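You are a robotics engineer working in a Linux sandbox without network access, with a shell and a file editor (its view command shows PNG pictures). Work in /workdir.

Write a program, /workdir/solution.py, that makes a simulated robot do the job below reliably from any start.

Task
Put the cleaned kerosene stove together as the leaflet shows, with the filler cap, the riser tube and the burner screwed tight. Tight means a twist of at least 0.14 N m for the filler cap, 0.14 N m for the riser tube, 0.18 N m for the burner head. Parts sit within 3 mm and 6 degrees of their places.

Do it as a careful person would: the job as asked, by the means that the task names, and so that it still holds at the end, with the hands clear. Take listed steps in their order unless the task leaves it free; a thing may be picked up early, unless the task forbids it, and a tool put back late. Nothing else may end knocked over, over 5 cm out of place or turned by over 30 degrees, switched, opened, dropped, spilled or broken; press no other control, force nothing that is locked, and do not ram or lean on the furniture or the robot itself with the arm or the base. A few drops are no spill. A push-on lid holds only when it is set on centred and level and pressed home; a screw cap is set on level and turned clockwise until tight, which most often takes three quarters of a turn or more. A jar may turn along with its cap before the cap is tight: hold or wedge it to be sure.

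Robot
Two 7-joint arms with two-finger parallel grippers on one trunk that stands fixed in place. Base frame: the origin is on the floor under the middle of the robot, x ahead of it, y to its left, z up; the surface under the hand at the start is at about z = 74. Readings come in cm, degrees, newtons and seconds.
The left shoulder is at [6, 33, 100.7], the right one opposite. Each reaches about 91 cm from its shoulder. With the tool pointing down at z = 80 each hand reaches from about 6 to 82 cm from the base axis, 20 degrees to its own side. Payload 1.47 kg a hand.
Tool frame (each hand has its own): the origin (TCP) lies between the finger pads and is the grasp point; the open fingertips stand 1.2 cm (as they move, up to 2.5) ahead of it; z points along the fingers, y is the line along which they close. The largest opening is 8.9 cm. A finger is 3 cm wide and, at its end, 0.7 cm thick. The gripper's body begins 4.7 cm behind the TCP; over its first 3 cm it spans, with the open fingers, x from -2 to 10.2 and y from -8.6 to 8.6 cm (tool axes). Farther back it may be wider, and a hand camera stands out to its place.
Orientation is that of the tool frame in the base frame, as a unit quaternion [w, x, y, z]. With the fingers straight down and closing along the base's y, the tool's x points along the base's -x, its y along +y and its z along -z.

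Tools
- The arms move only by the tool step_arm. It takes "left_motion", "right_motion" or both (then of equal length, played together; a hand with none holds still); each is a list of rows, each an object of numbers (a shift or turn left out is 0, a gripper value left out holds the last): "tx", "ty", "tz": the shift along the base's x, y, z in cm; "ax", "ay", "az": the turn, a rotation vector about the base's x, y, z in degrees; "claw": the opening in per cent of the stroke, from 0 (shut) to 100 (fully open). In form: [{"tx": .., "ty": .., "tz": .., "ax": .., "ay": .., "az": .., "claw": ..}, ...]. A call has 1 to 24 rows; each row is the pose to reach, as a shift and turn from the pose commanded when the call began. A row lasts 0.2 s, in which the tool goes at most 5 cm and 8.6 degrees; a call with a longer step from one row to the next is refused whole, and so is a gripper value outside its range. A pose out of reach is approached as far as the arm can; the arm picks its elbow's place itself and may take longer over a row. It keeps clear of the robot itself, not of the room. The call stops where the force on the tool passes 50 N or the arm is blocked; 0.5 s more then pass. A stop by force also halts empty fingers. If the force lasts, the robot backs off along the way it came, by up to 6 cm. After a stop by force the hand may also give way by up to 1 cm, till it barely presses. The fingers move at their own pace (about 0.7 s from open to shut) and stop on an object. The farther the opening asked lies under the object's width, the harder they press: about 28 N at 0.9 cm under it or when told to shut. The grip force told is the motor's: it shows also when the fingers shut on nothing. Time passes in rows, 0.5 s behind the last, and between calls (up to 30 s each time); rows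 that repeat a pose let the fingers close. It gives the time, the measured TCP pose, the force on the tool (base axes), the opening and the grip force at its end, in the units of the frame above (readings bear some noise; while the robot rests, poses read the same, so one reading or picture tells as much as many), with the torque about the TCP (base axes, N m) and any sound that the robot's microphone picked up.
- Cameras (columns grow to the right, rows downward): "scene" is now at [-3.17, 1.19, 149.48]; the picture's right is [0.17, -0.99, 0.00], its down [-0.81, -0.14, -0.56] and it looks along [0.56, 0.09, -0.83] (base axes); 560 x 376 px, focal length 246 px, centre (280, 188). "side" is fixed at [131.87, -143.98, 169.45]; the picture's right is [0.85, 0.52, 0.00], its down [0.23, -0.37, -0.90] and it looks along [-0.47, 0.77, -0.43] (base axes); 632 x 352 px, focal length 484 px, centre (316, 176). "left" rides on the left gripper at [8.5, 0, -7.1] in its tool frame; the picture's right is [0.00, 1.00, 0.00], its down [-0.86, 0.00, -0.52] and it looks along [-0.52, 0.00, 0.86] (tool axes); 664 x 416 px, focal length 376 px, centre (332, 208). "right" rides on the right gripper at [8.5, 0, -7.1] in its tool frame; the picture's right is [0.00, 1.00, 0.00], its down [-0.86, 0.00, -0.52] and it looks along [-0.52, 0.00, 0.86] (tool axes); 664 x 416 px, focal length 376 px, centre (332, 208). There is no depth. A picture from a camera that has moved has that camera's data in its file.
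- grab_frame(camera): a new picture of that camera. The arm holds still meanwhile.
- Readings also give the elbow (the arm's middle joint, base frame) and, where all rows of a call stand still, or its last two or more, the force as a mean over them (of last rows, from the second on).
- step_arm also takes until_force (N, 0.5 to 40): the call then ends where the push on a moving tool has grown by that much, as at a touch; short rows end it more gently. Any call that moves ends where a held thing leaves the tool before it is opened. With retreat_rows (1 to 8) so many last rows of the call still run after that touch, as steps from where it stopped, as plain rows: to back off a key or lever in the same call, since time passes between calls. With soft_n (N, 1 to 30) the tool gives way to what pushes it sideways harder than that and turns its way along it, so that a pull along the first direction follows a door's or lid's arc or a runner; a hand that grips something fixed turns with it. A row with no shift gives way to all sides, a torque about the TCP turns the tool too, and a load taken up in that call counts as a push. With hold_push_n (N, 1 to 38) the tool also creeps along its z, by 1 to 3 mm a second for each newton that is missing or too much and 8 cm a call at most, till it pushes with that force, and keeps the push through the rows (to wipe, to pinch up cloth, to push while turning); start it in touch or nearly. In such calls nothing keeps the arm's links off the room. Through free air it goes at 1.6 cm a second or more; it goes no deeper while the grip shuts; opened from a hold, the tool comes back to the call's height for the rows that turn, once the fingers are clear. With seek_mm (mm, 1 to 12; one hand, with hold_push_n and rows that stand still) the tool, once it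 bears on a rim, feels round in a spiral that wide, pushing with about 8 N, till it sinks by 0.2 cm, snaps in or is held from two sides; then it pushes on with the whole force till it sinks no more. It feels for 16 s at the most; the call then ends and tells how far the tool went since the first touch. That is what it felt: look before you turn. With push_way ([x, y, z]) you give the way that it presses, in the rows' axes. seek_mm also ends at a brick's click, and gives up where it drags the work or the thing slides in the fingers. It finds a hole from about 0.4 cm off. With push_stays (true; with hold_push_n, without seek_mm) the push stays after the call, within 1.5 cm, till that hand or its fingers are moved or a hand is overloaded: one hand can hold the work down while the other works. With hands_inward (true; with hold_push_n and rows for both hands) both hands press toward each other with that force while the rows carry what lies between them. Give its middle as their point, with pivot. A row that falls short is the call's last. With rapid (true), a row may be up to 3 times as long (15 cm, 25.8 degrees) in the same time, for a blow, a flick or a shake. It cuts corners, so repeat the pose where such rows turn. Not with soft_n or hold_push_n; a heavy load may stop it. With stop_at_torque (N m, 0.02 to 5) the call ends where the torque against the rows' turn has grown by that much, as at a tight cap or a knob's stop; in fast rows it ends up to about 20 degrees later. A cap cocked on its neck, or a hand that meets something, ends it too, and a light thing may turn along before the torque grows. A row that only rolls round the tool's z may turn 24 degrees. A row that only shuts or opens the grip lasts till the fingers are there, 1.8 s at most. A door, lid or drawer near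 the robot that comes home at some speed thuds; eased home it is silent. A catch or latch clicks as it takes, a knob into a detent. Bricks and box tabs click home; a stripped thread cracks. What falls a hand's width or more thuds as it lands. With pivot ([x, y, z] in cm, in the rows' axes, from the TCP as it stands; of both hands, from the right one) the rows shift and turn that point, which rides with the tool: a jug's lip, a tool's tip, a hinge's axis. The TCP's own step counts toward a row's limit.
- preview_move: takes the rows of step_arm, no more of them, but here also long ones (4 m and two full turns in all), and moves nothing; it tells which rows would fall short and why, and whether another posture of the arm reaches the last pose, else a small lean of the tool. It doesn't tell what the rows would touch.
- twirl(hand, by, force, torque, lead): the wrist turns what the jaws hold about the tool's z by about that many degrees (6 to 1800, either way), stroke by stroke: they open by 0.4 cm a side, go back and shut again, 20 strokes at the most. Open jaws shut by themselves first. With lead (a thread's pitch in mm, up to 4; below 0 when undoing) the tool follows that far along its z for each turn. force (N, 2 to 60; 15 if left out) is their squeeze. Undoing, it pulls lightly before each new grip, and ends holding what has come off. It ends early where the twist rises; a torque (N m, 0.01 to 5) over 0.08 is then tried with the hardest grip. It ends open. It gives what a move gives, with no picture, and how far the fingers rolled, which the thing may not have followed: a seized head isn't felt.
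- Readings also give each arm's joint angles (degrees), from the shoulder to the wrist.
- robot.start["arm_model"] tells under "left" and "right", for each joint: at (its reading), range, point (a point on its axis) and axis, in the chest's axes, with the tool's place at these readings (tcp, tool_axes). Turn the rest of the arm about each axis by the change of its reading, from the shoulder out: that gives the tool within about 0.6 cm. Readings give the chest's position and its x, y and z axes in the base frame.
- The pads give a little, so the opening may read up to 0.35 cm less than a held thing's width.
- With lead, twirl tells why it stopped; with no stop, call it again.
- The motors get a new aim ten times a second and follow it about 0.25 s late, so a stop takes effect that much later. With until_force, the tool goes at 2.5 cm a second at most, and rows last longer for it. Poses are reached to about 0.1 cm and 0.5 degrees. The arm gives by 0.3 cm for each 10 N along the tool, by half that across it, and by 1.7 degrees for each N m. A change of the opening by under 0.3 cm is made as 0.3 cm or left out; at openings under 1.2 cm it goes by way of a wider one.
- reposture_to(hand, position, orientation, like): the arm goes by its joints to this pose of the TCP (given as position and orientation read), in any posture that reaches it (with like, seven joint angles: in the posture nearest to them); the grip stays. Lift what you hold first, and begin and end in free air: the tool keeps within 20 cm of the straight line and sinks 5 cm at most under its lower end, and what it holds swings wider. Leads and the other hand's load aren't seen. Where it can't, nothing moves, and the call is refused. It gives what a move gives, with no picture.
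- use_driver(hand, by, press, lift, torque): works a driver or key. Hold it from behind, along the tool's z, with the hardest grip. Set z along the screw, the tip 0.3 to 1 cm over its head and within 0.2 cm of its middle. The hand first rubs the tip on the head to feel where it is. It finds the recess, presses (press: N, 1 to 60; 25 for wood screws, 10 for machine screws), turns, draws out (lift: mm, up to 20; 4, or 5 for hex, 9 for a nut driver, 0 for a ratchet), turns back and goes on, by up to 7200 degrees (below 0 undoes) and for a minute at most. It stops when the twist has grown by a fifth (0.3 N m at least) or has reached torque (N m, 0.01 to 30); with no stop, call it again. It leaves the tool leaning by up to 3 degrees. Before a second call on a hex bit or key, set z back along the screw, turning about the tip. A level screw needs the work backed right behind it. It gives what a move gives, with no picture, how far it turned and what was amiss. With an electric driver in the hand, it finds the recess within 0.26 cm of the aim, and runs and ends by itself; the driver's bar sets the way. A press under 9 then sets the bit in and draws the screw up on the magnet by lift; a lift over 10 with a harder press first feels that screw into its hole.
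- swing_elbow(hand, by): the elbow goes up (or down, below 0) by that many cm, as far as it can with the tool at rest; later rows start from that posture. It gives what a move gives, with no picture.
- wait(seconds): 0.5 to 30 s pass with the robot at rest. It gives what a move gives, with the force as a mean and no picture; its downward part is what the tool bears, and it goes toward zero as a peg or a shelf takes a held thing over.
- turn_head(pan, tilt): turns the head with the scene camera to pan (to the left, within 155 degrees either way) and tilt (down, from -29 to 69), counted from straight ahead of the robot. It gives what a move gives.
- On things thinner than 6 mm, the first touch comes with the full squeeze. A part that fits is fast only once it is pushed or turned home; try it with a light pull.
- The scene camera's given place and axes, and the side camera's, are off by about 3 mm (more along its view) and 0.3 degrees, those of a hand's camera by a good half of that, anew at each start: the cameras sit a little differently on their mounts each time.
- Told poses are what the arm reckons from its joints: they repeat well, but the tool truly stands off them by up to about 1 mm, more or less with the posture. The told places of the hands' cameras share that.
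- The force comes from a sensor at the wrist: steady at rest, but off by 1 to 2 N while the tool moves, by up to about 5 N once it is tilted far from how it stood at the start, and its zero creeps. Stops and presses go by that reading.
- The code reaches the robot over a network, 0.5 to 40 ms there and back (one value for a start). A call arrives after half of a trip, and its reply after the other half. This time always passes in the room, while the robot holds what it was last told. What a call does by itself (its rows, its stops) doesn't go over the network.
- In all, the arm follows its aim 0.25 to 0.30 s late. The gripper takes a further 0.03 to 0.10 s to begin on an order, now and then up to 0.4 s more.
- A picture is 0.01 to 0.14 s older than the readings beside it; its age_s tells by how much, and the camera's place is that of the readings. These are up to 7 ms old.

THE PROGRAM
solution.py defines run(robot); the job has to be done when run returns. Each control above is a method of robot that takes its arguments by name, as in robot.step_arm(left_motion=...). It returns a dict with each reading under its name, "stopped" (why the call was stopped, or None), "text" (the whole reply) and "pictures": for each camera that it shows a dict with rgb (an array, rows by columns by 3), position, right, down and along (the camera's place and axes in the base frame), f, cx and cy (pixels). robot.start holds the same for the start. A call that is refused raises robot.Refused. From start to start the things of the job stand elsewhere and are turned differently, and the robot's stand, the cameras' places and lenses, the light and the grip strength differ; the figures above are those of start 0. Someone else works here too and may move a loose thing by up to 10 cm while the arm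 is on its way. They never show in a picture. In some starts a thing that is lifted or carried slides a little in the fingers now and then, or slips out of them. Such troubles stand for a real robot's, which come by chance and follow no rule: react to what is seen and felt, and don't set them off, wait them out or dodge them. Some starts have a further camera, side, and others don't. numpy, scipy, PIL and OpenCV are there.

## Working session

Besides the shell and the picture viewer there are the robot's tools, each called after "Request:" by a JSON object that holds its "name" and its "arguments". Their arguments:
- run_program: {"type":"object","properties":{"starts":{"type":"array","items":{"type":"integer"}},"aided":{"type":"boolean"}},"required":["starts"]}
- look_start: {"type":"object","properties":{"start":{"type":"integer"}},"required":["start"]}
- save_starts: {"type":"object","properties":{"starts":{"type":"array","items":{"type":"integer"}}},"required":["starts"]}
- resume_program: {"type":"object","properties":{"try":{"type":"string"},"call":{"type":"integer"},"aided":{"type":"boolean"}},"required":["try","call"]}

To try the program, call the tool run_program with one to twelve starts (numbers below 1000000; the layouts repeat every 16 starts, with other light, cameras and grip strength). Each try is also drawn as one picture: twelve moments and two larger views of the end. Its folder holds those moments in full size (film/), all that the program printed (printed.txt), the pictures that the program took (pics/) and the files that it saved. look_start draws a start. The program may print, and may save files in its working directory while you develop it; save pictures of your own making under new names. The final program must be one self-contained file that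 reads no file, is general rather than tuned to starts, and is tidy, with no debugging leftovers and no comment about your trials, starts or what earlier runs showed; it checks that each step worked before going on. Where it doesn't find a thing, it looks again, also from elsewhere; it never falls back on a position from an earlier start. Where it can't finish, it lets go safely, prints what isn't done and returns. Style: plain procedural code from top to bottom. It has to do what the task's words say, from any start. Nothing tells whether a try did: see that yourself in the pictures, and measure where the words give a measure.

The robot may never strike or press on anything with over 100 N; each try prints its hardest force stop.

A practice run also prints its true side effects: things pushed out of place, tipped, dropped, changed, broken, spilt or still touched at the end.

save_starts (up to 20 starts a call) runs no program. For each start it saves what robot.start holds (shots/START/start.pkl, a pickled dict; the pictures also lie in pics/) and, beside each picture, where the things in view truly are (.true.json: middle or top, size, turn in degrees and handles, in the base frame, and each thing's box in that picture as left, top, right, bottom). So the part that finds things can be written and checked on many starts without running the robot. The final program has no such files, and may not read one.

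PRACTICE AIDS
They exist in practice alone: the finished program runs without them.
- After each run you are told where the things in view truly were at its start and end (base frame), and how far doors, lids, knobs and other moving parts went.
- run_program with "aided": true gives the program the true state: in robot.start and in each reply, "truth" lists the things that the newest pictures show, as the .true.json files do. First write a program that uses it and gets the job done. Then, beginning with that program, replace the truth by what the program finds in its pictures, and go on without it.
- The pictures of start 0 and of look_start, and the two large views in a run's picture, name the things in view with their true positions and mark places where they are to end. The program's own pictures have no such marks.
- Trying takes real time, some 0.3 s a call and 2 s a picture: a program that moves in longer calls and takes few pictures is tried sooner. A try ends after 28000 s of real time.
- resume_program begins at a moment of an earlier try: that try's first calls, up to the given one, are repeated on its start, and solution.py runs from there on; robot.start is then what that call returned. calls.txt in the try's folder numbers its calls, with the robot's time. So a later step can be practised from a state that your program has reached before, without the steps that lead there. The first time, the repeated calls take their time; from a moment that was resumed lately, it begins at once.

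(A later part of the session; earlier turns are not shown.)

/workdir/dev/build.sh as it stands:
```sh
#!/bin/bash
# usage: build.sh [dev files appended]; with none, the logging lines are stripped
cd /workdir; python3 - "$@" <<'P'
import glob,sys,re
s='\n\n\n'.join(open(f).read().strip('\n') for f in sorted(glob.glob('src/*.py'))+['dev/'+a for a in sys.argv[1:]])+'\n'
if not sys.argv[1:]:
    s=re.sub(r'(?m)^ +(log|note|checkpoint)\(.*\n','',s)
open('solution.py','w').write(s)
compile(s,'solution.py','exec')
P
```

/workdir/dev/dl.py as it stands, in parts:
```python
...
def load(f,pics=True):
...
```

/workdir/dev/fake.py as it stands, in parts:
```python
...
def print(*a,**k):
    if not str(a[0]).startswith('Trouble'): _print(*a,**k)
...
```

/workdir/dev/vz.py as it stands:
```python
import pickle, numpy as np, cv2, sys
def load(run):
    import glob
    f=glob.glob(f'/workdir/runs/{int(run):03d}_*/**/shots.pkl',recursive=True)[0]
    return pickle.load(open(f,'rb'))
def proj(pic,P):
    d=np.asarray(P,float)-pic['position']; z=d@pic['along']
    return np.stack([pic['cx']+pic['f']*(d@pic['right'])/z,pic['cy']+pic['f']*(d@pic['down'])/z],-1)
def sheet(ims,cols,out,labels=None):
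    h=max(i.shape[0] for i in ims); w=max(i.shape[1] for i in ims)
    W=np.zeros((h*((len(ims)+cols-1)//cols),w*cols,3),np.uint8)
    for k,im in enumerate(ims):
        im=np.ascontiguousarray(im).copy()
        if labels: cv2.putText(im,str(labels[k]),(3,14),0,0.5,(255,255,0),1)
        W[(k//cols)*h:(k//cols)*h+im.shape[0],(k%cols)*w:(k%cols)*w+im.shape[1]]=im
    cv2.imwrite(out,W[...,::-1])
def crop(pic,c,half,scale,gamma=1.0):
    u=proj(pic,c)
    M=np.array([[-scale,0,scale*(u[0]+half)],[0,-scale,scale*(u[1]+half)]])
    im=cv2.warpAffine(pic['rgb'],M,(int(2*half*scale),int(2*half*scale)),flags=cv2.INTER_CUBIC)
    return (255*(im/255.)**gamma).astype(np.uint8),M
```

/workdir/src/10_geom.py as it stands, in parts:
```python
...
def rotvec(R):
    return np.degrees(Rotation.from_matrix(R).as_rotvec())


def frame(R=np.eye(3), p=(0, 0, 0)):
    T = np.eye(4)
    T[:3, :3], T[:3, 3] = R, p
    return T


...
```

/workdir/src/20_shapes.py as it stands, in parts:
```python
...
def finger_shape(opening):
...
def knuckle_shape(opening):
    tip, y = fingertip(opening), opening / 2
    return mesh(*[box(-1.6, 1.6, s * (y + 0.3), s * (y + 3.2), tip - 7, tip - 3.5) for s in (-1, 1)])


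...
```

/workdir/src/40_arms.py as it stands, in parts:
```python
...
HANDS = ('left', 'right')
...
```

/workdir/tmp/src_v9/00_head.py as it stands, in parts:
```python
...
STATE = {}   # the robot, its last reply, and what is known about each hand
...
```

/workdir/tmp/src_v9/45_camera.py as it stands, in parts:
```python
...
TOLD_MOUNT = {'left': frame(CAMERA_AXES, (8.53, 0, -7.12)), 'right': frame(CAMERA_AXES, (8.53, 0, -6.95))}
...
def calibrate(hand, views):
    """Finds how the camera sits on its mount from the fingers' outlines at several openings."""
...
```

View /workdir/tmp/a.png

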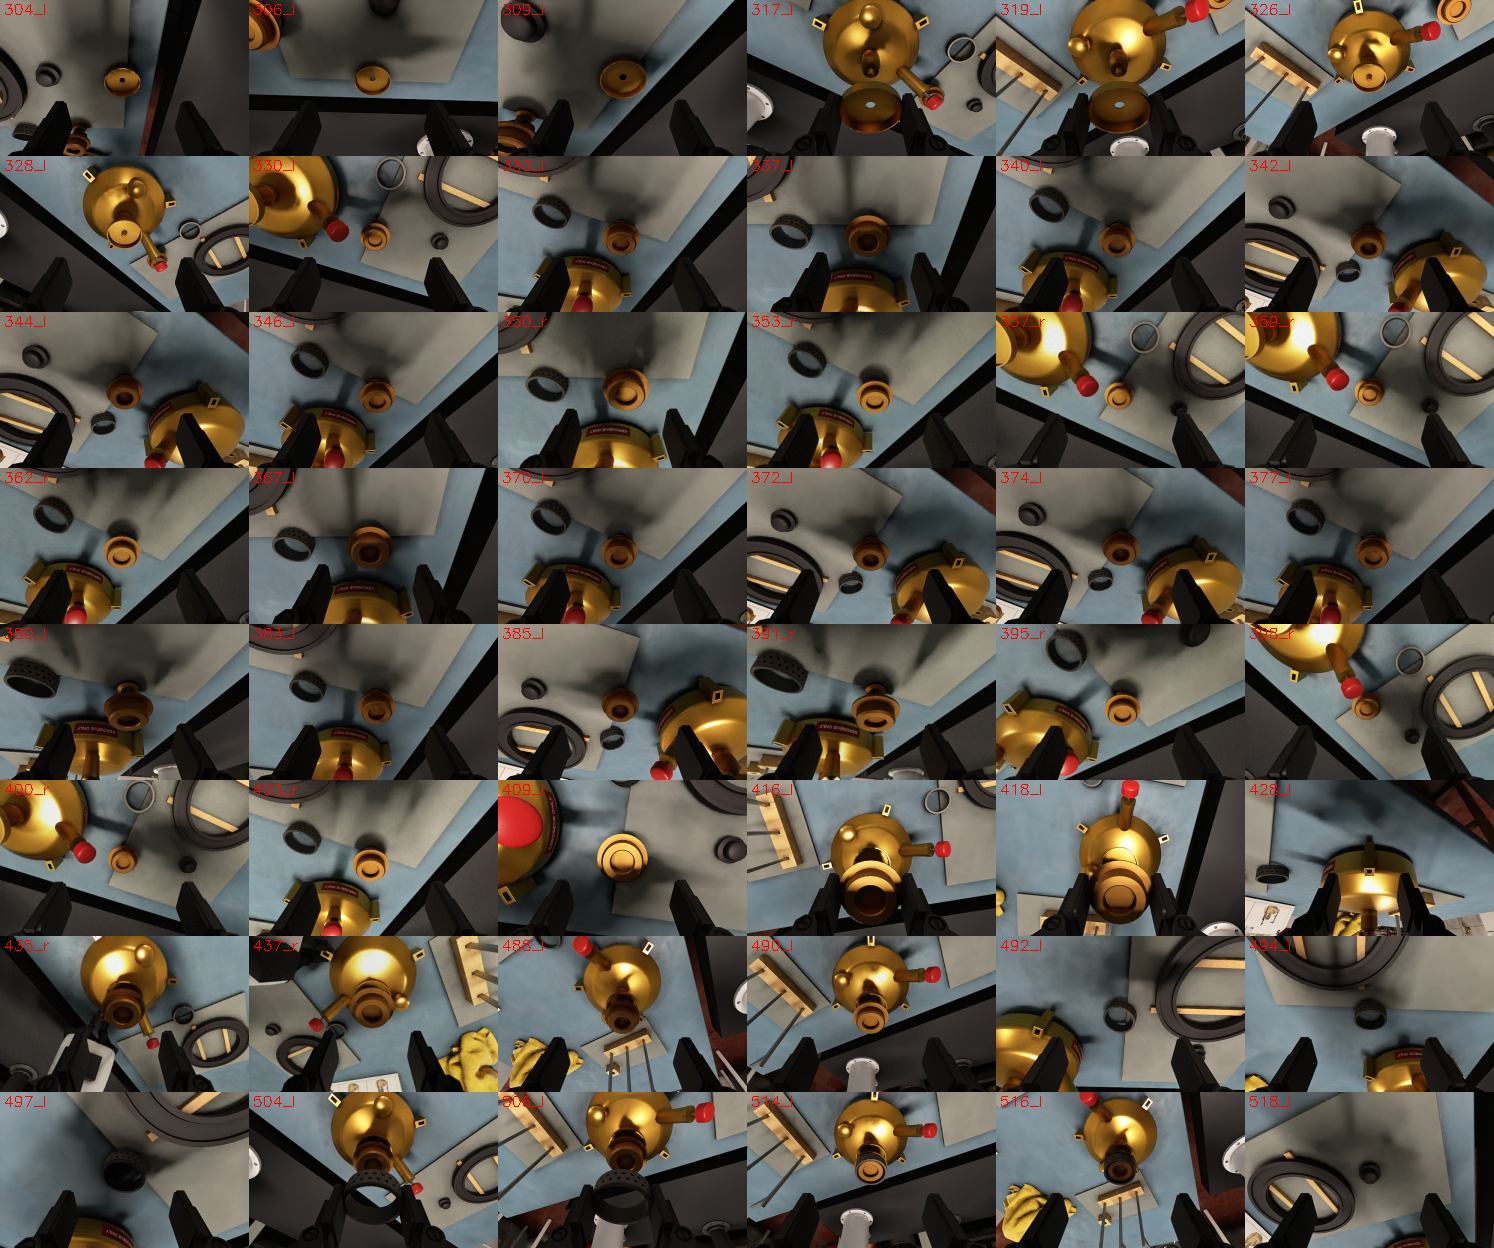

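```bash
cd /workdir; cat tmp/t21.py | head -40; cat runs/036_start174/pics/337_left.json; ls runs/036_start174; cat src/10_geom.py src/20_shapes.py
```

```text
exec(open('/workdir/dev/data.py').read())
import re
STATE.update(fallen={},left={'load':None},right={'load':None})
def loadv(run,k):
    v,poses,load=pickle.load(open(f'{run}/v{int(k):03d}.pkl','rb')); v['rgb']=cv2.imdecode(v['rgb'],1).astype(np.float32)
    v['hiders']=[(finger_shape(v['gap']),v['tool']),(knuckle_shape(v['gap']),v['tool'])]; v['fresh']=np.ones_like(v['rgb'][...,0]); v['cues']={}
    return v,poses
if __name__=='__main__':
  for run in sorted(glob.glob('/workdir/runs/03[23]_start*')):
    L=open(run+'/log.txt').read().split('\n'); looks=[]; on=False
    for l in L:
        m=re.match(r'(\d+) look',l)
        if m: looks.append(m[1])
        on|='surveyed' in l
        m=re.match(r'  seen (filler cap|spirit cup)',l)
        if m and on:
            name=m[1]; (a,_),(b,P)=loadv(run,looks[-2]),loadv(run,looks[-1]); POSES.clear(); POSES.update(P); T=P[name]
            F=T@shift(2*middle(name))@turn(X,180)
            r=[refit(name,Q,[a,b]) for Q in (T,F)]
            lk=[likeness(name,[a,b],apply(Q,middle(name))[None],Q[None,:3,:3],1)[0] for Q,_ in r]
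            print(run[-12:],looks[-1],name,round(angle(T[:3,2],Z)),'support',np.round([x[1] for x in r],2),'like',np.round(lk,2),'FLIP'*bool(r[1][1]>r[0][1]))
{"position": [33.24, -11.62, 92.23], "right": [-1.0, -0.0066, 0.0013], "down": [-0.005, 0.8565, 0.516], "along": [-0.0045, 0.5159, -0.8566], "f": 375.6, "cx": 332.0, "cy": 208.0, "age_s": 0.021}calls.txt
film
film.png
pics
printed.txt
solution.py
# ------------------------------------------------------------------ geometry
# Lengths are in cm and angles in degrees. A pose is a 4 x 4 matrix.

X, Y, Z = np.eye(3)


def unit(v):
    return np.asarray(v, float) / max(np.linalg.norm(v), 1e-12)


def rot(axis, degrees):
    return cv2.Rodrigues(unit(axis) * np.radians(degrees))[0]


def rotvec(R):
    return np.degrees(Rotation.from_matrix(R).as_rotvec())


def frame(R=np.eye(3), p=(0, 0, 0)):
    T = np.eye(4)
    T[:3, :3], T[:3, 3] = R, p
    return T


def shift(*p):
    return frame(p=np.ravel(p))


def turn(axis, degrees):
    return frame(rot(axis, degrees))


def apply(T, points):
    return np.asarray(points, float) @ T[:3, :3].T + T[:3, 3]


def angle(a, b):
    return np.degrees(np.arccos(np.clip(unit(a) @ unit(b), -1, 1)))


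def heading(v):
    return np.degrees(np.arctan2(v[1], v[0]))


def swing(a, b):
    """The shortest rotation that takes direction a to direction b."""
    axis = np.cross(a, b)
    if np.linalg.norm(axis) < 1e-9:
        axis = np.cross(a, [0.6, 0.8, 0.01])
    return rot(axis, angle(a, b))


def lathe(profile, T=np.eye(4), n=36):
    """A solid of revolution about z from a closed, anticlockwise (r, z) outline."""
    r, z = np.array(profile, float).T
    a = 2 * np.pi * np.arange(n) / n
    V = np.stack([np.outer(r, np.cos(a)), np.outer(r, np.sin(a)), np.outer(z, np.ones(n))], -1)
    F = []
    for i in range(len(r)):
        j = (i + 1) % len(r)
        for k in range(n):
            m = (k + 1) % n
            if r[i] > 0:
                F.append((i * n + k, i * n + m, j * n + m * (r[j] > 0)))
            if r[j] > 0:
                F.append((i * n + k * (r[i] > 0), j * n + m, j * n + k))
    return apply(T, V.reshape(-1, 3)), np.array(F)


def prism(corners, y0, y1, T=np.eye(4)):
    """A convex, anticlockwise (x, z) outline, drawn out from y0 to y1."""
    n = len(corners)
    V = [(x, y, z) for y in sorted((y0, y1)) for x, z in corners]
    F = [f for i in range(1, n - 1) for f in ((0, i, i + 1), (n, n + i + 1, n + i))]
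    F += [f for i in range(n) for j in [(i + 1) % n] for f in ((i, n + i, n + j), (i, n + j, j))]
    return apply(T, V), np.array(F)


def box(x0, x1, y0, y1, z0, z1, T=np.eye(4)):
    return prism([(x0, z0), (x1, z0), (x1, z1), (x0, z1)], y0, y1, T)


def mesh(*solids):
    """Joins solids and lists their edges, each with the two faces that meet there."""
    starts = np.cumsum([0] + [len(v) for v, _ in solids])
    V = np.vstack([v for v, _ in solids])
    F = np.vstack([f + s for (_, f), s in zip(solids, starts)])
    N = np.cross(V[F[:, 1]] - V[F[:, 0]], V[F[:, 2]] - V[F[:, 0]])
    N /= np.linalg.norm(N, axis=1)[:, None] + 1e-12
    owner = {(f[i], f[(i + 1) % 3]): k for k, f in enumerate(F.tolist()) for i in range(3)}
    E = np.array([(i, j, k, owner[j, i]) for (i, j), k in owner.items() if i < j])
    bend = (N[E[:, 2]] * N[E[:, 3]]).sum(1)
    keep = bend < 0.99999
    return {'V': V, 'F': F, 'N': N, 'E': E[keep], 'sharp': bend[keep] < 0.8}


def surface(shape, spacing):
    """Points all over a mesh, about spacing apart."""
    corners = shape['V'][shape['F']]
    area = np.linalg.norm(np.cross(corners[:, 1] - corners[:, 0], corners[:, 2] - corners[:, 0]), axis=1)
    chance = np.random.default_rng(0)
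    faces = chance.choice(len(area), int(4 * area.sum() / spacing ** 2), p=area / area.sum())
    points = np.r_[shape['V'], (chance.dirichlet([1, 1, 1], len(faces))[:, None] @ corners[faces])[:, 0]]
    return points[np.unique(np.round(points / spacing), axis=0, return_index=True)[1]]
# -------------------------------------------------------------------- shapes
# A part's origin is the middle of its foot and its z points up as it is mounted.

TABLE = 74.0
PLATE = 0.8
LEGS = ('first leg', 'second leg', 'third leg')

PROFILES = {
    'filler cap': [(0.69, 0), (1.42, 0), (1.42, 1.4), (0.9, 1.52), (0, 1.6), (0, 1.3), (0.69, 1.3)],
    'pump plunger': [(0, 0), (0.69, 0), (0.69, 0.85), (0.27, 0.85), (0.27, 2.57), (0.4, 2.57), (0.68, 2.97),
                     (0.68, 3.96), (1.13, 3.96), (1.13, 4.57), (0.27, 4.57), (0.27, 5.57), (0.78, 5.57),
                     (1.19, 5.87), (1.19, 7.0), (0.76, 7.27), (0, 7.28)],
    'riser tube': [(0.55, 0), (1.32, 0), (1.32, 1.8), (0.68, 2.2), (0.68, 3.0), (1.07, 3.19), (1.07, 3.4),
                   (0.37, 3.4), (0.37, 4.54), (0.27, 4.69), (0, 4.69), (0, 1.2), (0.55, 1.2)],
    'spirit cup': [(0.45, 0), (2.69, 0), (2.69, 1.2), (2.5, 1.2), (2.5, 0.16), (0.45, 0.16)],
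    'burner head': [(0.4, 0), (1.29, 0), (1.29, 0.4), (0.9, 0.72), (0.9, 1.35), (1.7, 2.1), (1.7, 3.2), (2.68, 3.2),
                    (2.68, 3.5), (2.09, 3.5), (2.09, 4.68), (1.89, 4.9), (1.25, 4.9), (1.12, 4.75), (1.12, 3.65),
                    (0, 3.65), (0, 1.0), (0.4, 1.0)],
    'flame ring': [(2.2, 0), (2.49, 0), (2.49, 1.8), (2.2, 1.8)],
    'flame cap': [(0, 0), (1.0, 0), (1.0, 0.7), (1.48, 0.7), (1.69, 1.0), (1.18, 1.23), (1.18, 2.07), (0.94, 2.23),
                  (0, 2.31)],
    'pan ring': [(6.19, 0), (8.89, 0), (8.89, 0.98), (8.39, 0.98), (8.29, 0.72), (6.8, 0.72), (6.7, 0.98), (6.19, 0.98)],
    'tank body': [(0, 0), (7.4, 0), (7.4, 0.6), (8.36, 1.08), (8.36, 4.19), (7.7, 5.08), (5.6, 6.6), (2.8, 7.45), (0, 7.7)],
}

# Places in the tank's frame, whose x points the way of the pump tube.
FILLER_NECK = turn(Z, 120) @ shift(6.0, 0, 7.3)
CENTRE_NECK = shift(0, 0, 8.3)
PUMP_MOUTH = shift(9.2, 0, 9.92) @ turn(Y, 40)
SOCKETS = [turn(Z, a) @ shift(9.3, 0, 5.05) @ turn(Z, 180) for a in (60, 180, 300)]
RACK_SLOTS = [shift(0, y, PLATE) @ turn(Y, 1.4) for y in (-5.5, 0, 5.5)]


def neck(radius, T):
    return lathe([(0, -1.6), (radius, -1.6), (radius, 0), (0.49, 0), (0.49, 0.86), (0.39, 1.0), (0, 1.0)], T, 24)


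def socket(T):
    outer = [(-0.83, -0.6), (1.0, -0.6), (1.0, 0.6), (-0.83, 0.6)]
    inner = [(-0.53, -0.28), (0.53, -0.28), (0.53, 0.28), (-0.53, 0.28)]
    V = [(x, y, z) for ring, z in ((outer, -3.97), (outer, 0), (inner, 0), (inner, -3.97)) for x, y in ring]
    F = []
    for a in range(4):
        for k in range(4):
            b, m = (a + 1) % 4, (k + 1) % 4
            F += [(4 * a + k, 4 * a + m, 4 * b + m), (4 * a + k, 4 * b + m, 4 * b + k)]
    return apply(T, V), np.array(F)


def leg_solids():
    """The bar, the arm that bears the pan ring (along x) and the horn above it."""
    return [prism(points, -0.24, 0.24) for points in (
        [(-0.3, 0), (0.3, 0), (0.49, 0.6), (0.49, 17.67), (-0.49, 17.67), (-0.49, 0.6)],
        [(0.49, 16.5), (3.99, 17.2), (3.99, 17.67), (0.49, 17.67)],
        [(-0.49, 17.67), (0.1, 17.67), (0.1, 18.2), (-0.32, 19.08), (-0.49, 19.08)])]


SOLIDS = {name: [lathe(profile, n=30 if np.max(profile) < 8 else 66)] for name, profile in PROFILES.items()}
SOLIDS['tank fittings'] = [neck(1.31, CENTRE_NECK), neck(1.21, FILLER_NECK), *map(socket, SOCKETS),
                           lathe([(0, -5), (1.07, -5), (1.07, 0), (0.8, 0), (0.8, -4), (0, -4)], PUMP_MOUTH, 24)]
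SOLIDS['tank'] = SOLIDS['tank body'] + SOLIDS['tank fittings']
SOLIDS['leg'] = leg_solids()
SOLIDS['filler hole'] = [lathe([(0, 0), (0.69, 0), (0, 0.02)])]
SOLIDS['rack blocks'] = [box(-1.59, 1.59, -7.48, 7.48, PLATE, 3.8), box(7.2, 10.8, -12.8, -9.2, PLATE, 3.8)]
SOLIDS['rack'] = SOLIDS['rack blocks'] + [box(-4.95, 12.95, -14.95, 8.95, 0, PLATE)]
SOLIDS['board'] = [box(-17, 17, -12.5, 12.5, 0, PLATE), box(3.5, 4.5, -9, 9, PLATE, 1.6), box(10.5, 11.5, -7, 7, PLATE, 1.6)]
SHAPES = {name: mesh(*solids) for name, solids in SOLIDS.items()}
POINTS = {name: surface(shape, 0.35 if np.ptp(shape['V']) < 10 or name == 'leg' else 0.6) for name, shape in SHAPES.items()}
PLATES = {'board': ((-17, -12.5), (17, 12.5)), 'rack': ((-4.95, -14.95), (12.95, 8.95))}


def kind(name):
    return 'leg' if name in LEGS else name


def fingertip(opening):
    """How far the fingertips stand ahead of the TCP; the linkage swings them on an arc."""
    return np.sqrt(5.5 ** 2 - (opening / 2 - 0.95) ** 2) - 3.0


def rounded(half, z0, z1):
    c = 0.21
    return [(-half, z0), (half, z0), (half, z1 - c), (half - c, z1), (c - half, z1), (-half, z1 - c)]


def finger_shape(opening):
    tip, y, solids = fingertip(opening), opening / 2, []
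    for s in (-1, 1):
        solids += [prism(rounded(1.47, tip - 3.8, tip - 0.128), s * y, s * (y + 0.204)),
                   prism(rounded(1.544, tip - 3.9, tip), s * (y + 0.205), s * (y + 0.696)),
                   box(-0.733, 0.733, s * (y + 0.697), s * (y + 1.396), tip - 3.9, tip - 1.112)]
    return mesh(*solids)


def knuckle_shape(opening):
    tip, y = fingertip(opening), opening / 2
    return mesh(*[box(-1.6, 1.6, s * (y + 0.3), s * (y + 3.2), tip - 7, tip - 3.5) for s in (-1, 1)])


def hand_boxes(opening):
    """Boxes (low corner, high corner) in the tool frame that hold the hand; the first two are the fingertips."""
    tip, y = fingertip(opening), opening / 2
    pairs = [((-1.55, y, tip - 4), (1.55, y + 0.7, tip)), ((-0.8, y, tip - 4), (0.8, y + 1.4, tip - 1.1)),
             ((-1.6, y, tip - 6), (1.6, y + 2.7, tip - 3.1))]
    boxes = [b for lo, hi in pairs for b in ((lo, hi), ((lo[0], -hi[1], lo[2]), (hi[0], -lo[1], hi[2])))]
    wide = max(y + 4.2, 5.6)
    return np.array(boxes + [((-2, -wide, -11), (2, wide, -4.7)), ((-3.9, -4.5, -16), (3.9, 4.5, -7.7)),
                             ((0, -2.6, -11), (10.3, 2.6, -5.6)), ((-4.8, -4.8, -28), (4.8, 4.8, -15))])
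```

```bash
cd /workdir; cat src/35_search.py; head -30 runs/036_start174/calls.txt | cut -c1-200
```

```text
# ------------------------------------------------------------ searching for things

BRASS, DARK, RED, GREY, PLAIN, FRESH = range(2, 8)
TONES = {'pan ring': DARK, 'flame cap': DARK, 'flame ring': None, 'leg': None, 'pump plunger': RED, 'board': GREY, 'rack': GREY}
LEVEL = ('tank body', 'tank fittings', 'rack blocks', *PLATES)
INVERTIBLE = ('filler cap', 'pump plunger', 'spirit cup', 'burner head', 'flame cap')
CUE_STEP = np.float32(1 / 30)   # cues are kept as bytes, in steps of this size
TEMPLATES = {}


def middle(name):
    V = SHAPES[name]['V']
    return (V.min(0) + V.max(0)) / 2


def rests(name):
    """The rotations in which a thing can rest on a flat top, but for its heading."""
    if name in PROFILES and name not in LEVEL:
        half = np.array(PROFILES[name], float)
        hull = cv2.convexHull(np.float32(np.r_[half, half * [-1, 1]]))[:, 0]
        sides = np.roll(hull, -1, 0) - hull
        tilts = {round(abs(heading(side))) for side in sides if np.linalg.norm(side) > 1.1} | {180}
        return [rot(Y, tilt) for tilt in sorted(tilts) if tilt < 170 or name in INVERTIBLE]
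    return [rot(X, 90), rot(X, -90), rot(Y, 78.3), rot(Y, -90)] if name == 'leg' else [np.eye(3)]


def template(name, R):
    """For the thing turned by R and seen from above: 40 points on its silhouette and 24 on any of its edges.

    Each comes with its outward normal, about the thing's middle and in its own axes.
    """
    eye = frame(R.T @ rot(X, 180), middle(name) + R.T @ Z * 40)
    view = {'T': eye, 'f': 800, 'centre': np.array([500, 500]), 'rgb': np.empty((1000, 1000, 0)), 'hiders': []}
    points = []
    for rim, count in ((True, 40), (False, 24)):
        own, pixels, normal, _ = outline(view, SHAPES[name], np.eye(4), rim=rim)
        order = np.argsort(np.arctan2(*(pixels - 500).T))
        pick = order[np.arange(count) * len(order) // count]
        points.append(np.stack([own[pick] - middle(name), normal[pick] @ eye[:3, :2].T]))
    return np.concatenate(points, 1).astype(np.float32)


def brass(rgb):
    """How surely each pixel is yellowish, or so bright that it has no colour left."""
    r, g, b = np.moveaxis(rgb, -1, 0)
    yellow = np.minimum(((r - b) / (r + b + 10) - 0.12) / 0.15, ((g - b) / (np.abs(r - b) + 5) - 0.2) / 0.2)
    return np.clip(np.maximum(yellow, (rgb.min(-1) - 215) / 20), 0, 1)


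def silhouettes(view, shapes):
    mask = np.zeros(view['rgb'].shape[:2], np.uint8)
    for shape, T in shapes:
        for corners in project(view, apply(T, shape['V']))[0][shape['F']]:
            cv2.fillConvexPoly(mask, np.int32(np.clip(corners, -9999, 9999)), 1)
    return mask


def cues(view, blur):
    """For each pixel: the direction of its edge (two numbers), its four tones, whether it is in plain view, and fresh too."""
    if blur not in view['cues']:
        light = np.log(view['rgb'] + 12)
        gx, gy = (cv2.Sobel(light, -1, k, 1 - k, scale=1 / 8) for k in (1, 0))
        xx, yy, xy = (gx * gx).sum(2), (gy * gy).sum(2), (gx * gy).sum(2)
        edges = np.dstack([xx - yy, 2 * xy]) / (xx + yy + 0.004)[..., None]
        red = np.clip(3 * (light[..., 0] + light[..., 2] - 2 * light[..., 1]) - 1, 0, 1)
        grey = np.clip(4 * (light[..., 0] - light[..., 2]), -9, 0.5)
        maps = np.dstack([edges * (1 + blur / 3) * view['fresh'][..., None], brass(view['rgb']), 10 - 2.5 * light.mean(2), red, grey])
        maps = cv2.GaussianBlur(maps, (0, 0), blur)
        plain = cv2.erode(1 - silhouettes(view, view['hiders']), np.ones((7, 7)), borderValue=0)
        maps = np.dstack([maps, plain, plain * view['fresh']]) / CUE_STEP
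        view['cues'][blur] = np.clip(maps.round(), -127, 127).astype(np.int8).reshape(-1, 8)
    return view['cues'][blur]


def cues_at(view, blur, u):
    """The cues at pixels, which are given as columns and rows."""
    h, w = view['rgb'].shape[:2]
    index = np.clip(u[1] + 0.5, 0, h - 1).astype(int) * w + np.clip(u[0] + 0.5, 0, w - 1).astype(int)
    return cues(view, blur).take(index, 0) * CUE_STEP


def templates(name, rotations, eye):
    """A thing's templates, which of them suits each of many poses, and its rotation; eye points from each to the camera."""
    if name not in TEMPLATES:
        rolled = [rot(X, 90) @ rot(Z, roll) for roll in range(0, 360, 20)] if name == 'leg' else rests(name)
        turned = [rot(Y, -a) for a in range(0, 181, 10)] if name in PROFILES else rolled
        TEMPLATES[name] = np.array([template(name, R) for R in turned]), np.array([R[2] for R in turned])
    shapes, sides = TEMPLATES[name]
    if name not in PROFILES:
        return shapes, np.argmax((eye[:, None] @ rotations)[:, 0] @ sides.T, 1), rotations
    axis = rotations[:, :, 2]
    side = np.cross(axis, eye) + 1e-6
    sine = np.linalg.norm(side, axis=1)
    side /= sine[:, None]
    slant = np.degrees(np.arctan2(sine, (axis * eye).sum(1)))
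    return shapes, np.round(slant / 10).astype(int), np.stack([np.cross(side, axis), side, axis], 2)


def likeness(name, views, centres, rotations, blur, step=1):
    """How well the views show the thing at each of many poses of its middle; about 1 at best."""
    total, seen = np.zeros((2, len(centres)))
    tone, rim = TONES.get(name, BRASS), 40 // step
    for view in views:
        some = inside(view, project(view, centres)[0], -12 * np.abs(SHAPES[name]['V'][:, :2]).max())
        eye = view['T'][:3, 3] - centres[some]
        shapes, which, R = templates(name, rotations[some], eye)
        own = shapes[:, :, ::step][which]
        points, normals = (own @ np.float32(R.transpose(0, 2, 1) @ view['T'][:3, :3])[:, None]).transpose(1, 3, 0, 2)
        points = points - np.float32(eye @ view['T'][:3, :3]).T[:, :, None]
        slope = points[:2] / np.maximum(points[2], 0.5)
        n = normals[:2] - slope * normals[2]
        n /= np.sqrt(n[0] ** 2 + n[1] ** 2 + 1e-9)
        u = slope * np.float32(view['f']) + np.float32(view['centre'])[:, None, None]
        on = cues_at(view, blur, u)
        within, beyond = (cues_at(view, blur, (u + side * (1 + blur) * n)[..., :rim]) for side in (-1, 1))
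        score = ((on[..., 0] * (n[0] ** 2 - n[1] ** 2) + on[..., 1] * 2 * n[0] * n[1]) * on[..., PLAIN]).mean(1)
        if tone:
            contrast = (np.clip(within[..., tone] - beyond[..., tone], -1, 1) * on[:, :rim, FRESH]).mean(1)
            score = 0.6 * score + (0.4 * contrast if tone != RED else np.minimum(contrast, 0.25))
        if tone in (DARK, None):
            score -= 0.5 * (within[..., BRASS] * on[:, :rim, PLAIN]).mean(1)
        total[some] += score
        seen[some] += on[..., PLAIN].mean(1)
    return total / (np.maximum(seen, min(0.8 * len(views), 1.5)) + 0.1 * min(len(views), 2))


def promising(name, views, spots):
    """The spots where the views show the thing's colour."""
    tone = TONES.get(name, BRASS)
    if tone not in (BRASS, RED) or name == 'rack blocks':
        return spots
    shown = np.zeros(len(spots), bool)
    for height in (1.5, 3, 7):
        there = np.array([cues_at(view, 3, project(view, np.c_[spots, np.full(len(spots), TABLE + height)])[0].T) for view in views])
        shown |= (there[..., tone] * there[..., PLAIN]).sum(0) > 0.25 * there[..., PLAIN].sum(0)
    if not shown.any():
        return spots
    return spots[cKDTree(spots[shown]).query(spots, distance_upper_bound=5)[0] < (4 if tone == RED else 1)]


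def ground(points):
    """The height of the table, or of the plate on it, under each point."""
    height = np.full(points.shape[:-1], TABLE)
    for name, (low, high) in PLATES.items():
        if name in POSES:
            own = apply(np.linalg.inv(POSES[name]), points)
            height[(own[..., 0] > low[0]) & (own[..., 0] < high[0]) & (own[..., 1] > low[1]) & (own[..., 1] < high[1])] += PLATE
    return height


def resting(name, centres, rotations):
    """The heights at which the middle of a thing so placed and turned touches the ground."""
    if name in LEVEL:
        return np.full(len(centres), TABLE + middle(name)[2])
    points = (POINTS[name][::1 + len(POINTS[name]) // 500] - middle(name)) @ rotations.transpose(0, 2, 1)
    return (ground(points + centres[:, None]) - points[..., 2]).max(1) + PLATE * (name == 'pan ring')


def laid(name, spot, R):
    """The pose of a thing that rests, turned by R, with its middle over the spot."""
    centre = np.r_[spot, 0.0]
    centre[2] = resting(kind(name), centre[None], R[None])[0]
    return frame(R, centre - R @ middle(kind(name)))


def search(name, views, spots, count=12):
    """The likeliest poses of a thing that rests near one of the spots (x, y), the best first, with their likeness."""
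    size = np.ptp(SHAPES[name]['V'], axis=0).max()
    spots = promising(name, views, spots)
    if size > 30:
        spots = spots[np.unique(np.round(spots / 1.5), axis=0, return_index=True)[1]]
    centres = np.c_[spots, np.zeros(len(spots))]
    floor = TABLE if name in LEVEL else ground(centres)
    found = []
    for rest in rests(name):
        centres[:, 2] = floor + resting(name, np.zeros((1, 3)), rest[None]) - TABLE
        round_ = name in PROFILES and abs(rest[2, 2]) > 0.99
        for yaw in np.arange(0, 360, 360 if round_ else 30 if size < 10 else 8):
            R = rot(Z, yaw) @ rest
            score = likeness(name, views, centres, np.broadcast_to(R, (len(spots), 3, 3)), 6 if size > 30 else 3, 2)
            found += [(score[i], centres[i].copy(), R) for i in np.argsort(-score)[:40]]
    seeds = []
    for score, centre, R in sorted(found, key=lambda f: -f[0]):
        if len(seeds) < count and all(np.linalg.norm(centre - c) > 1.5 or angle(R[:, 2], S[:, 2]) > 35 for c, S in seeds):
            seeds.append((centre, R))
    best = []
    for T, score in sorted((anneal(name, views, *seed, size) for seed in seeds), key=lambda f: -f[1]):
        if all(distance(T, P)[0] > 0.5 or angle(T[:3, 2], P[:3, 2]) > 12 for P, _ in best):
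            best.append((T, score))
    return best


def anneal(name, views, centre, R, size):
    """Climbs to the likeliest low resting pose near the given one by trying ever smaller changes."""
    chance = np.random.default_rng(0)
    lean = 0 if name in LEVEL else 0.8 / size
    for width, blur in ((1, 3), (1, 3), (0.7, 2), (0.5, 2), (0.5, 1), (0.35, 1), (0.25, 1), (0.15, 1)):
        change = chance.normal(0, width, (200, 6)) * [0.5, 0.5, 0, lean, lean, 1.2 / size]
        change[:80, 3:5], change[0] = 0, 0
        centres, rotations = centre + change[:, :3], Rotation.from_rotvec(change[:, 3:]).as_matrix() @ R
        centres[:, 2] = resting(name, centres, rotations)
        score = likeness(name, views, centres, rotations, blur)
        best = np.argmax(score - 0.4 * centres[:, 2])
        centre, R = centres[best], rotations[best]
    return frame(R, centre - R @ middle(name)), score[best]


def refine(name, T, views, reach=(4, 2.5, 2)):
    """Fits the pose of a resting thing from a close guess; where the ground is even, it lies flat on it."""
    spread = np.array([0.5, 0.5, 0.5, 5, 5, 5.0])
    floor = ground(apply(T, POINTS[name]))
    if name in ('tank', *PLATES):
        T, spread = frame(rot(Z, heading(T[:3, 0])), [*T[:2, 3], TABLE]), [0.5, 0.5, 0.08, 0.15, 0.15, 4]
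    elif abs(T[2, 2]) > 0.98 and np.ptp(floor[apply(T, POINTS[name])[:, 2] < T[2, 3] + 9]) == 0 or abs(T[2, 2]) > 0.995:
        T = laid(name, apply(T, middle(name))[:2], swing(T[:3, 2], Z * T[2, 2]) @ T[:3, :3])
        spread = [0.5, 0.5, 0.08, 0.7, 0.7, 5]
    return fit(SHAPES[name], T, views, spread, reach)


def candidates(name, views, spots):
    """Fitted poses of a thing that rests near one of the spots, the best first, each with its merit."""
    guesses = search({'tank': 'tank body', 'rack': 'rack blocks'}.get(name, name), views, spots)
    if name == 'tank':
        rotations = np.array([rot(Z, yaw) for yaw in range(0, 360, 2)])
        centres = guesses[0][0][:3, 3] + rotations @ middle('tank fittings')
        score = likeness('tank fittings', views, centres, rotations, 2)
        peaks = np.nonzero(score == ndimage.maximum_filter1d(score, 15, mode='wrap'))[0]
        guesses = [anneal('tank fittings', views, centres[i], rotations[i], 18) for i in sorted(peaks, key=lambda i: -score[i])[:3]]
    elif name in PLATES:
        both = [T @ turn(Z, half) for T, _ in guesses[:2] for half in (0, 180)]
        guesses = sorted((anneal(name, views, apply(T, middle(name)), T[:3, :3], 30) for T in both), key=lambda f: -f[1])
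    found = []
    for T, score in guesses[:5]:
        if not found or score > 0.7 * guesses[0][1]:
            T, support = refine(name, T, views)
            found.append((T, (score + support) / 2 - 0.06 * (T[2, 2] < -0.9)))
    return sorted(found, key=lambda f: -f[1])
1 1.0 s step_arm
2 2.3 s step_arm
3 5.7 s reposture_to
4 7.7 s reposture_to
5 7.7 s grab_frame
6 10.9 s reposture_to
7 12.0 s step_arm
8 12.0 s grab_frame
9 14.9 s reposture_to
10 16.2 s step_arm
11 16.2 s grab_frame
12 21.9 s reposture_to
13 23.3 s step_arm
14 23.3 s grab_frame
15 25.4 s reposture_to
16 27.1 s reposture_to
17 27.1 s grab_frame
18 30.4 s reposture_to
19 31.6 s step_arm
20 31.6 s grab_frame
21 34.4 s reposture_to
22 35.7 s step_arm
23 35.7 s grab_frame
24 41.2 s reposture_to
25 42.5 s step_arm
26 42.5 s grab_frame
27 74.7 s reposture_to
28 74.7 s grab_frame
29 77.1 s reposture_to
30 77.1 s grab_frame
```

```bash
cd /workdir; dev/build.sh dbg.py; wc -l solution.py
```

```text
2129 solution.py
```

Request:
{"name": "run_program", "arguments": {"starts": [171,173,174]}}

```text
start 171: the program ran to its end; ended at 1031 s after 541 calls; force stops 0; side effects: none; picture: runs/037_start171/film.png
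truly, at the start (base frame, cm): stove tank middle [34.9, 11.3, 79.4], turned -89.0 degrees; spirit cup middle [26.6, -22.5, 75.4], turned -13.0 degrees; flame ring middle [37.0, -12.5, 75.7], turned -90.0 degrees; flame cap middle [35.2, -22.6, 75.9], turned -49.0 degrees; pump plunger middle [57.6, 41.0, 75.1], turned -80.0 degrees; stove leg middle [33.8, 30.2, 84.3], turned -86.0 degrees; stove leg middle [39.3, 30.6, 84.3], turned -86.0 degrees; stove leg middle [44.8, 30.9, 84.3], turned -86.0 degrees; pan ring middle [49.0, -20.0, 76.1], turned -90.0 degrees; filler cap middle [36.0, -31.1, 75.6], turned 150.0 degrees; riser tube middle [29.3, -29.2, 76.1], turned 29.0 degrees; burner head middle [45.0, -4.3, 76.1], turned -132.0 degrees; burner parts board middle [41.5, -20.0, 74.8], turned -90.0 degrees; leg rack middle [42.2, 32.8, 75.9], turned -86.0 degrees; yellow school t-shirt middle [72.9, 22.0, 77.5], its own corners (two of the hem, then the upper outer ends) [[64.8, 22.5, 74.2], [72.4, 24.3, 74.1], [74.5, 12.2, 74.1], [66.8, 29.3, 74.3]], the middle of its top edge [82.1, 16.7, 74.2], 17% lying open
truly, at the end (base frame, cm): stove tank middle [34.8, 11.2, 79.4], turned -88.0 degrees; spirit cup middle [34.8, 11.1, 86.4], turned 3.0 degrees; flame ring middle [34.8, 11.1, 90.5], turned -87.0 degrees; flame cap middle [34.7, 11.2, 91.4], turned -14.0 degrees; pump plunger middle [25.7, 10.9, 83.7], turned 151.0 degrees; stove leg middle [30.8, 17.5, 85.1], turned 122.0 degrees; stove leg middle [42.2, 11.4, 85.1], turned 2.0 degrees; stove leg middle [31.0, 4.6, 85.1], turned -118.0 degrees; pan ring middle [34.7, 11.2, 93.8], turned -35.0 degrees; burner head middle [34.7, 11.2, 88.6], turned -162.0 degrees
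The stove is put together.

start 173: the program ran to its end; ended at 1123 s after 574 calls; force stops 0; side effects: none; picture: runs/037_start173/film.png
truly, at the start (base frame, cm): stove tank middle [45.1, 1.4, 79.4], turned -90.0 degrees; spirit cup middle [27.3, -24.1, 75.4], turned -91.0 degrees; flame ring middle [36.0, -16.8, 75.7], turned -91.0 degrees; flame cap middle [34.8, -25.2, 75.9], turned -91.0 degrees; pump plunger middle [36.9, 33.5, 78.4], turned 85.0 degrees; stove leg middle [30.9, 25.9, 84.3], turned -106.0 degrees; stove leg middle [36.2, 24.4, 84.3], turned -106.0 degrees; stove leg middle [41.4, 22.8, 84.3], turned -106.0 degrees; pan ring middle [47.8, -24.5, 76.1], turned -91.0 degrees; filler cap middle [33.4, -31.3, 75.6], turned -156.0 degrees; riser tube middle [27.2, -32.6, 77.1], turned -91.0 degrees; burner head middle [30.4, -3.6, 76.5], turned -106.0 degrees; leg rack middle [39.6, 25.5, 75.9], turned -106.0 degrees; burner parts board middle [40.3, -24.4, 74.8], turned -91.0 degrees; yellow school t-shirt middle [72.9, 17.0, 77.5], its own corners (two of the hem, then the upper outer ends) [[64.8, 17.5, 74.2], [72.4, 19.3, 74.1], [74.5, 7.2, 74.1], [66.8, 24.3, 74.3]], the middle of its top edge [82.1, 11.7, 74.2], 17% lying open; stove leaflet middle [73.0, -29.0, 87.3], turned -102.0 degrees
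truly, at the end (base frame, cm): stove tank middle [45.1, 1.3, 79.4], turned -90.0 degrees; spirit cup middle [45.2, 1.3, 86.4], turned -105.0 degrees; flame ring middle [45.1, 1.3, 90.5], turned -63.0 degrees; flame cap middle [45.0, 1.3, 91.4], turned -63.0 degrees; pump plunger middle [36.1, 1.4, 83.7], turned -81.0 degrees; stove leg middle [41.4, 7.8, 85.1], turned 120.0 degrees; stove leg middle [52.5, 1.3, 85.1], turned 0.0 degrees; stove leg middle [41.3, -5.1, 85.1], turned -120.0 degrees; pan ring middle [45.1, 1.4, 93.8], turned -18.0 degrees; filler cap middle [48.0, -3.9, 82.2], turned -122.0 degrees; riser tube middle [45.1, 1.3, 84.8], turned -54.0 degrees; burner head middle [45.1, 1.3, 88.6], turned 18.0 degrees
Trouble: the filler cap is no longer where it was seen.
The stove is put together.

start 174: the program ran to its end; ended at 1012 s after 534 calls; force stops 0; side effects: none; picture: runs/037_start174/film.png
truly, at the start (base frame, cm): stove tank middle [35.6, 13.9, 79.4], turned 3.0 degrees; spirit cup middle [25.2, -15.2, 75.4], turned 155.0 degrees; flame ring middle [44.0, -1.5, 75.5], turned 2.0 degrees; flame cap middle [36.0, -16.0, 75.9], turned -90.0 degrees; pump plunger middle [40.0, 39.1, 78.4], turned -175.0 degrees; stove leg middle [37.9, 33.4, 84.3], turned -87.0 degrees; stove leg middle [43.4, 33.8, 84.3], turned -87.0 degrees; stove leg middle [48.9, 34.1, 84.3], turned -87.0 degrees; pan ring middle [49.0, -15.0, 76.1], turned -90.0 degrees; filler cap middle [34.3, -22.2, 75.6], turned 71.0 degrees; riser tube middle [30.4, -28.4, 75.6], turned -50.0 degrees; burner head middle [33.4, -2.8, 77.2], turned -127.0 degrees; burner parts board middle [41.5, -15.0, 74.8], turned -90.0 degrees; leg rack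 middle [46.3, 36.0, 75.9], turned -87.0 degrees; stove leaflet middle [73.5, -16.9, 87.3], turned -103.0 degrees; yellow school t-shirt middle [72.9, 27.0, 77.5], its own corners (two of the hem, then the upper outer ends) [[64.8, 27.5, 74.2], [72.4, 29.3, 74.1], [74.5, 17.2, 74.1], [66.8, 34.3, 74.3]], the middle of its top edge [82.1, 21.7, 74.2], 17% lying open
truly, at the end (base frame, cm): stove tank middle [35.1, 13.8, 79.4], turned 5.0 degrees; spirit cup middle [35.2, 13.7, 86.4], turned 171.0 degrees; flame ring middle [35.1, 13.8, 90.5], turned 95.0 degrees; flame cap middle [35.1, 13.7, 91.4], turned -57.0 degrees; pump plunger middle [35.9, 4.7, 83.7], turned 150.0 degrees; stove leg middle [29.0, 9.5, 85.1], turned -145.0 degrees; stove leg middle [34.4, 21.1, 85.1], turned 95.0 degrees; stove leg middle [41.8, 10.5, 85.1], turned -25.0 degrees; pan ring middle [35.1, 13.7, 93.8], turned -65.0 degrees; filler cap middle [40.1, 17.2, 82.2], turned 114.0 degrees; riser tube middle [35.1, 13.7, 84.8], turned -149.0 degrees; burner head middle [35.1, 13.7, 88.6], turned -95.0 degrees
The stove is put together.
```

```bash
cd /workdir; cat dev/data.py; cat > tmp/t30.py <<'P'
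exec(open('/workdir/dev/data.py').read())
import json
STATE.update(fallen={},left={'load':None,'mount':TOLD_MOUNT['left']},right={'load':None,'mount':TOLD_MOUNT['right']})
def raw(f,g):
    hand=f[:-4].split('_')[-1]; picture=json.load(open(f[:-4]+'.json')); picture['rgb']=cv2.imread(f)[...,::-1]
    axes = Rotation.from_matrix(np.array([picture['right'], picture['down'], picture['along']]).T).as_matrix()
    T = frame(axes, picture['position']) @ np.linalg.inv(TOLD_MOUNT[hand])
    rgb = cv2.GaussianBlur(picture['rgb'].astype(np.float32), (0, 0), 0.6)
    hiders = [(finger_shape(g), T), (knuckle_shape(g), T)]
    return {'rgb': rgb, 'T': T @ STATE[hand]['mount'], 'f': picture['f'], 'tool': T, 'hand': hand, 'gap': g,
            'hiders': hiders, 'centre': np.array([picture['cx'], picture['cy']]) - 0.5, 'fresh': np.ones_like(rgb[..., 0]), 'cues': {}}
def pics(run,hand): return sorted((f for f in glob.glob(f'{run}/pics/*_{hand}.png') if '/000_' not in f),key=lambda f:int(f.split('/')[-1].split('_')[0]))
def cal(run):
    for hand in HANDS:
        vs=[raw(f,g) for f,g in zip(pics(run,hand),(8.89,6.5,4.0,8.89))]
        s=calibrate(hand,vs); d=np.linalg.inv(TOLD_MOUNT[hand])@STATE[hand]['mount']
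        print(run,hand,round(s,2),d[:3,3].round(2),rotvec(d[:3,:3]).round(2))
if __name__=='__main__':
    for n in (171,173,174):
        for r in ('036','037'): cal(f'runs/{r}_start{n}')
        s=pickle.load(open(f'runs/037_start{n}/cp_surveyed.pkl','rb'))[0]
        for hand in HANDS:
            d=np.linalg.inv(TOLD_MOUNT[hand])@s[hand]['mount']; print('  true run',hand,d[:3,3].round(2),rotvec(d[:3,:3]).round(2))
P
export OMP_NUM_THREADS=1; python3 tmp/t30.py; grep -n "last look\|in hand\|CHECK" runs/037_start174/log.txt | cut -c1-110
```

```text
import sys; sys.path.insert(0,'/workdir/dev')
import numpy as np, cv2, pickle, glob, json, time
from vz import sheet
np.set_printoptions(precision=2,suppress=True,linewidth=170)
for f in sorted(glob.glob('/workdir/src/*.py')): exec(compile(open(f).read(),f,'exec'))
def survey_views(s):
    f=sorted(glob.glob(f'/workdir/runs/009_start{s}/views.pkl')+glob.glob(f'/workdir/runs/010_start{s}/views.pkl'))[0]
    V=pickle.load(open(f,'rb'))
    if isinstance(V,tuple): V=V[0]
    for v in V: v['rgb']=v['rgb'].astype(np.float32); v['cues']={}; v['fresh']=np.ones_like(v['rgb'][...,0])
    return V
def true_things(s):
    th={}
    for f in sorted(glob.glob(f'/workdir/shots/{s%16}/pics/*.true.json')):
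        for t in json.load(open(f))['things']: th[(t['name'],tuple(t['centre']))]=t
    return list(th.values())
def overlay(view,items,c=None,half=None,scale=3,gamma=0.7,spacing=3):
    pts=[outline({**view,'hiders':view['hiders']+[o for o in items if o[1] is not T and len(o[0]['V'])>100 and view.get('mutual')]},s,T,spacing) for s,T in items]
    allp=np.vstack([p[1] for p in pts]+[np.zeros((0,2))])
    if len(allp)==0: allp=np.array([[332,208.]])
    if c is None: c=(allp.min(0)+allp.max(0))/2
    if half is None: half=(allp.max(0)-allp.min(0))/2+10
    half=np.ones(2)*half
    if scale>20: scale=scale/(2*half.max())
    M=np.array([[scale,0,scale*(half[0]-c[0])],[0,scale,scale*(half[1]-c[1])]])
    im=cv2.warpAffine(view['rgb'].astype(np.float32),M,(int(2*half[0]*scale),int(2*half[1]*scale)),flags=cv2.INTER_CUBIC)
    im=(255*(np.clip(im,0,255)/255.)**gamma).astype(np.uint8)
    for own,u,n,con in pts:
        for q,cc in zip(u@M[:,:2].T+M[:,2],con):
            cv2.circle(im,(int(q[0]*16),int(q[1]*16)),12,(0,255,0) if cc else (255,0,255),-1,cv2.LINE_AA,4)
    return im
runs/036_start171 left 0.86 [ 0.18 -0.07  0.14] [0.05 0.11 0.05]
runs/036_start171 right 0.81 [0.15 0.05 0.35] [ 0.05  0.02 -0.05]
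runs/037_start171 left 0.86 [ 0.17 -0.07  0.14] [0.05 0.12 0.06]
runs/037_start171 right 0.81 [0.15 0.05 0.35] [ 0.05  0.02 -0.05]
  true run left [ 0.17 -0.06  0.17] [0.05 0.12 0.05]
  true run right [0.15 0.06 0.37] [ 0.05  0.01 -0.05]
runs/036_start173 left 0.83 [0.02 0.04 0.14] [ 0.04  0.04 -0.01]
runs/036_start173 right 0.84 [ 0.01  0.01 -0.01] [ 0.05  0.05 -0.05]
runs/037_start173 left 0.84 [0.02 0.04 0.14] [ 0.03  0.04 -0.01]
runs/037_start173 right 0.83 [ 0.01  0.01 -0.01] [ 0.06  0.06 -0.05]
  true run left [0.02 0.04 0.17] [ 0.03  0.04 -0.01]
  true run right [0.01 0.01 0.02] [ 0.06  0.05 -0.05]
runs/036_start174 left 0.87 [ 0.05  0.03 -0.1 ] [ 0.03  0.05 -0.05]
runs/036_start174 right 0.8 [ 0.06  0.12 -0.01] [ 0.07 -0.06  0.03]
runs/037_start174 left 0.86 [ 0.05  0.03 -0.1 ] [ 0.03  0.05 -0.04]
runs/037_start174 right 0.72 [ 0.06  0.11 -0.04] [ 0.02 -0.04  0.03]
  true run left [ 0.05  0.02 -0.09] [-0.01  0.04 -0.04]
  true run right [0.06 0.11 0.01] [ 0.03 -0.05  0.02]
50:  last look 0.69 [-0.09 -0.03 -0.04] 0.1
58:in hand 0.75 [-0.02  0.    0.04] [ 0.04 -0.24  0.03]
61:in hand 0.72 [-0.   -0.    0.01] [-0.11 -0.05  0.  ]
85:CHECK filler cap 0.52 [0.02 0.02 0.61] 0.6
147:CHECK filler cap 0.64 [-0.04 -0.04  0.03] 0.2
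160:  last look 0.69 [-0.02 -0.05 -0.03] 0.3
170:in hand 0.57 [-0.02  0.    0.02] [-0.47 -0.21  0.17]
175:in hand 0.65 [ 0.01 -0.   -0.02] [-0.01  0.23  0.01]
189:CHECK pump plunger 0.61 [-0.01  0.04  0.01] 0.6
203:  last look 0.58 [-0.02 -0.21 -0.27] 0.4
213:in hand 0.74 [-0.05 -0.    0.14] [ 0.13 -1.8  -0.15]
220:in hand 0.73 [-0.02  0.01  0.02] [-0.2  -0.07  0.22]
252:CHECK riser tube 0.52 [-0.04 -0.11  0.51] 0.4
313:CHECK riser tube 0.62 [0.03 0.01 0.  ] 0.1
326:  last look 0.44 [-0.02  0.04 -0.03] 0.3
335:in hand 0.45 [-0.12  0.    0.03] [-0.03  4.04  0.01]
338:in hand 0.45 [-0. -0. -0.] [0.06 0.1  0.03]
352:CHECK spirit cup 0.57 [0.06 0.06 0.  ] 0.6
364:  last look 0.59 [-0.01  0.05 -0.01] 0.0
373:in hand 0.6 [0.   0.   0.06] [0.05 0.1  0.01]
376:in hand 0.6 [-0.  0.  0.] [0.   0.04 0.02]
399:CHECK burner head 0.47 [-0.09 -0.06  0.47] 0.7
466:CHECK burner head 0.63 [ 0.03  0.02 -0.  ] 0.1
479:  last look 0.5 [-0.08  0.19 -0.22] 0.4
488:in hand 0.61 [-0.06  0.    0.02] [ 0.25 -0.75  0.02]
491:in hand 0.6 [-0.01 -0.    0.01] [-0.08 -0.23  0.02]
508:CHECK flame ring 0.46 [-0.15 -0.08  0.  ] 2.7
521:  last look 0.31 [-0.07 -0.06  0.02] 0.2
530:in hand 0.46 [0.06 0.   0.01] [-0.03 -1.4  -0.  ]
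533:in hand 0.49 [ 0. -0.  0.] [ 0.02 -0.48 -0.  ]
547:CHECK flame cap 0.62 [ 0.02 -0.02 -0.17] 1.5
559:  last look 0.64 [ 0.01 -0.04 -0.03] 0.1
569:in hand 0.71 [-0.02 -0.01  0.19] [ 0.04 -0.07 -0.03]
574:in hand 0.75 [-0.02  0.    0.05] [-0.02  0.08  0.01]
589:CHECK first leg 0.78 [-0.04 -0.06 -0.01] 1.3
603:  last look 0.61 [-0.02 -0.01 -0.01] 0.2
613:in hand 0.74 [ 0.06 -0.   -0.02] [ 0.07 -0.01  0.23]
618:in hand 0.66 [-0.07  0.    0.08] [-0.02  0.01 -0.28]
633:CHECK second leg 0.77 [ 0.03 -0.01 -0.03] 0.7
645:  last look 0.64 [-0.01 -0.01 -0.03] 0.2
656:in hand 0.72 [ 0.03 -0.01 -0.03] [-0.03 -0.08  0.43]
661:in hand 0.73 [ 0.01  0.   -0.02] [ 0.   -0.02 -0.05]
676:CHECK third leg 0.74 [ 0.02 -0.09 -0.02] 1.3
689:  last look 0.57 [ 0.04  0.03 -0.08] 0.1
698:in hand 0.5 [-0.02 -0.06  0.01] [-0.06 -0.24  0.11]
701:in hand 0.48 [ 0.01 -0.   -0.01] [-0.    0.02  0.03]
716:CHECK pan ring 0.66 [-0.02 -0.02  0.02] 0.5
```

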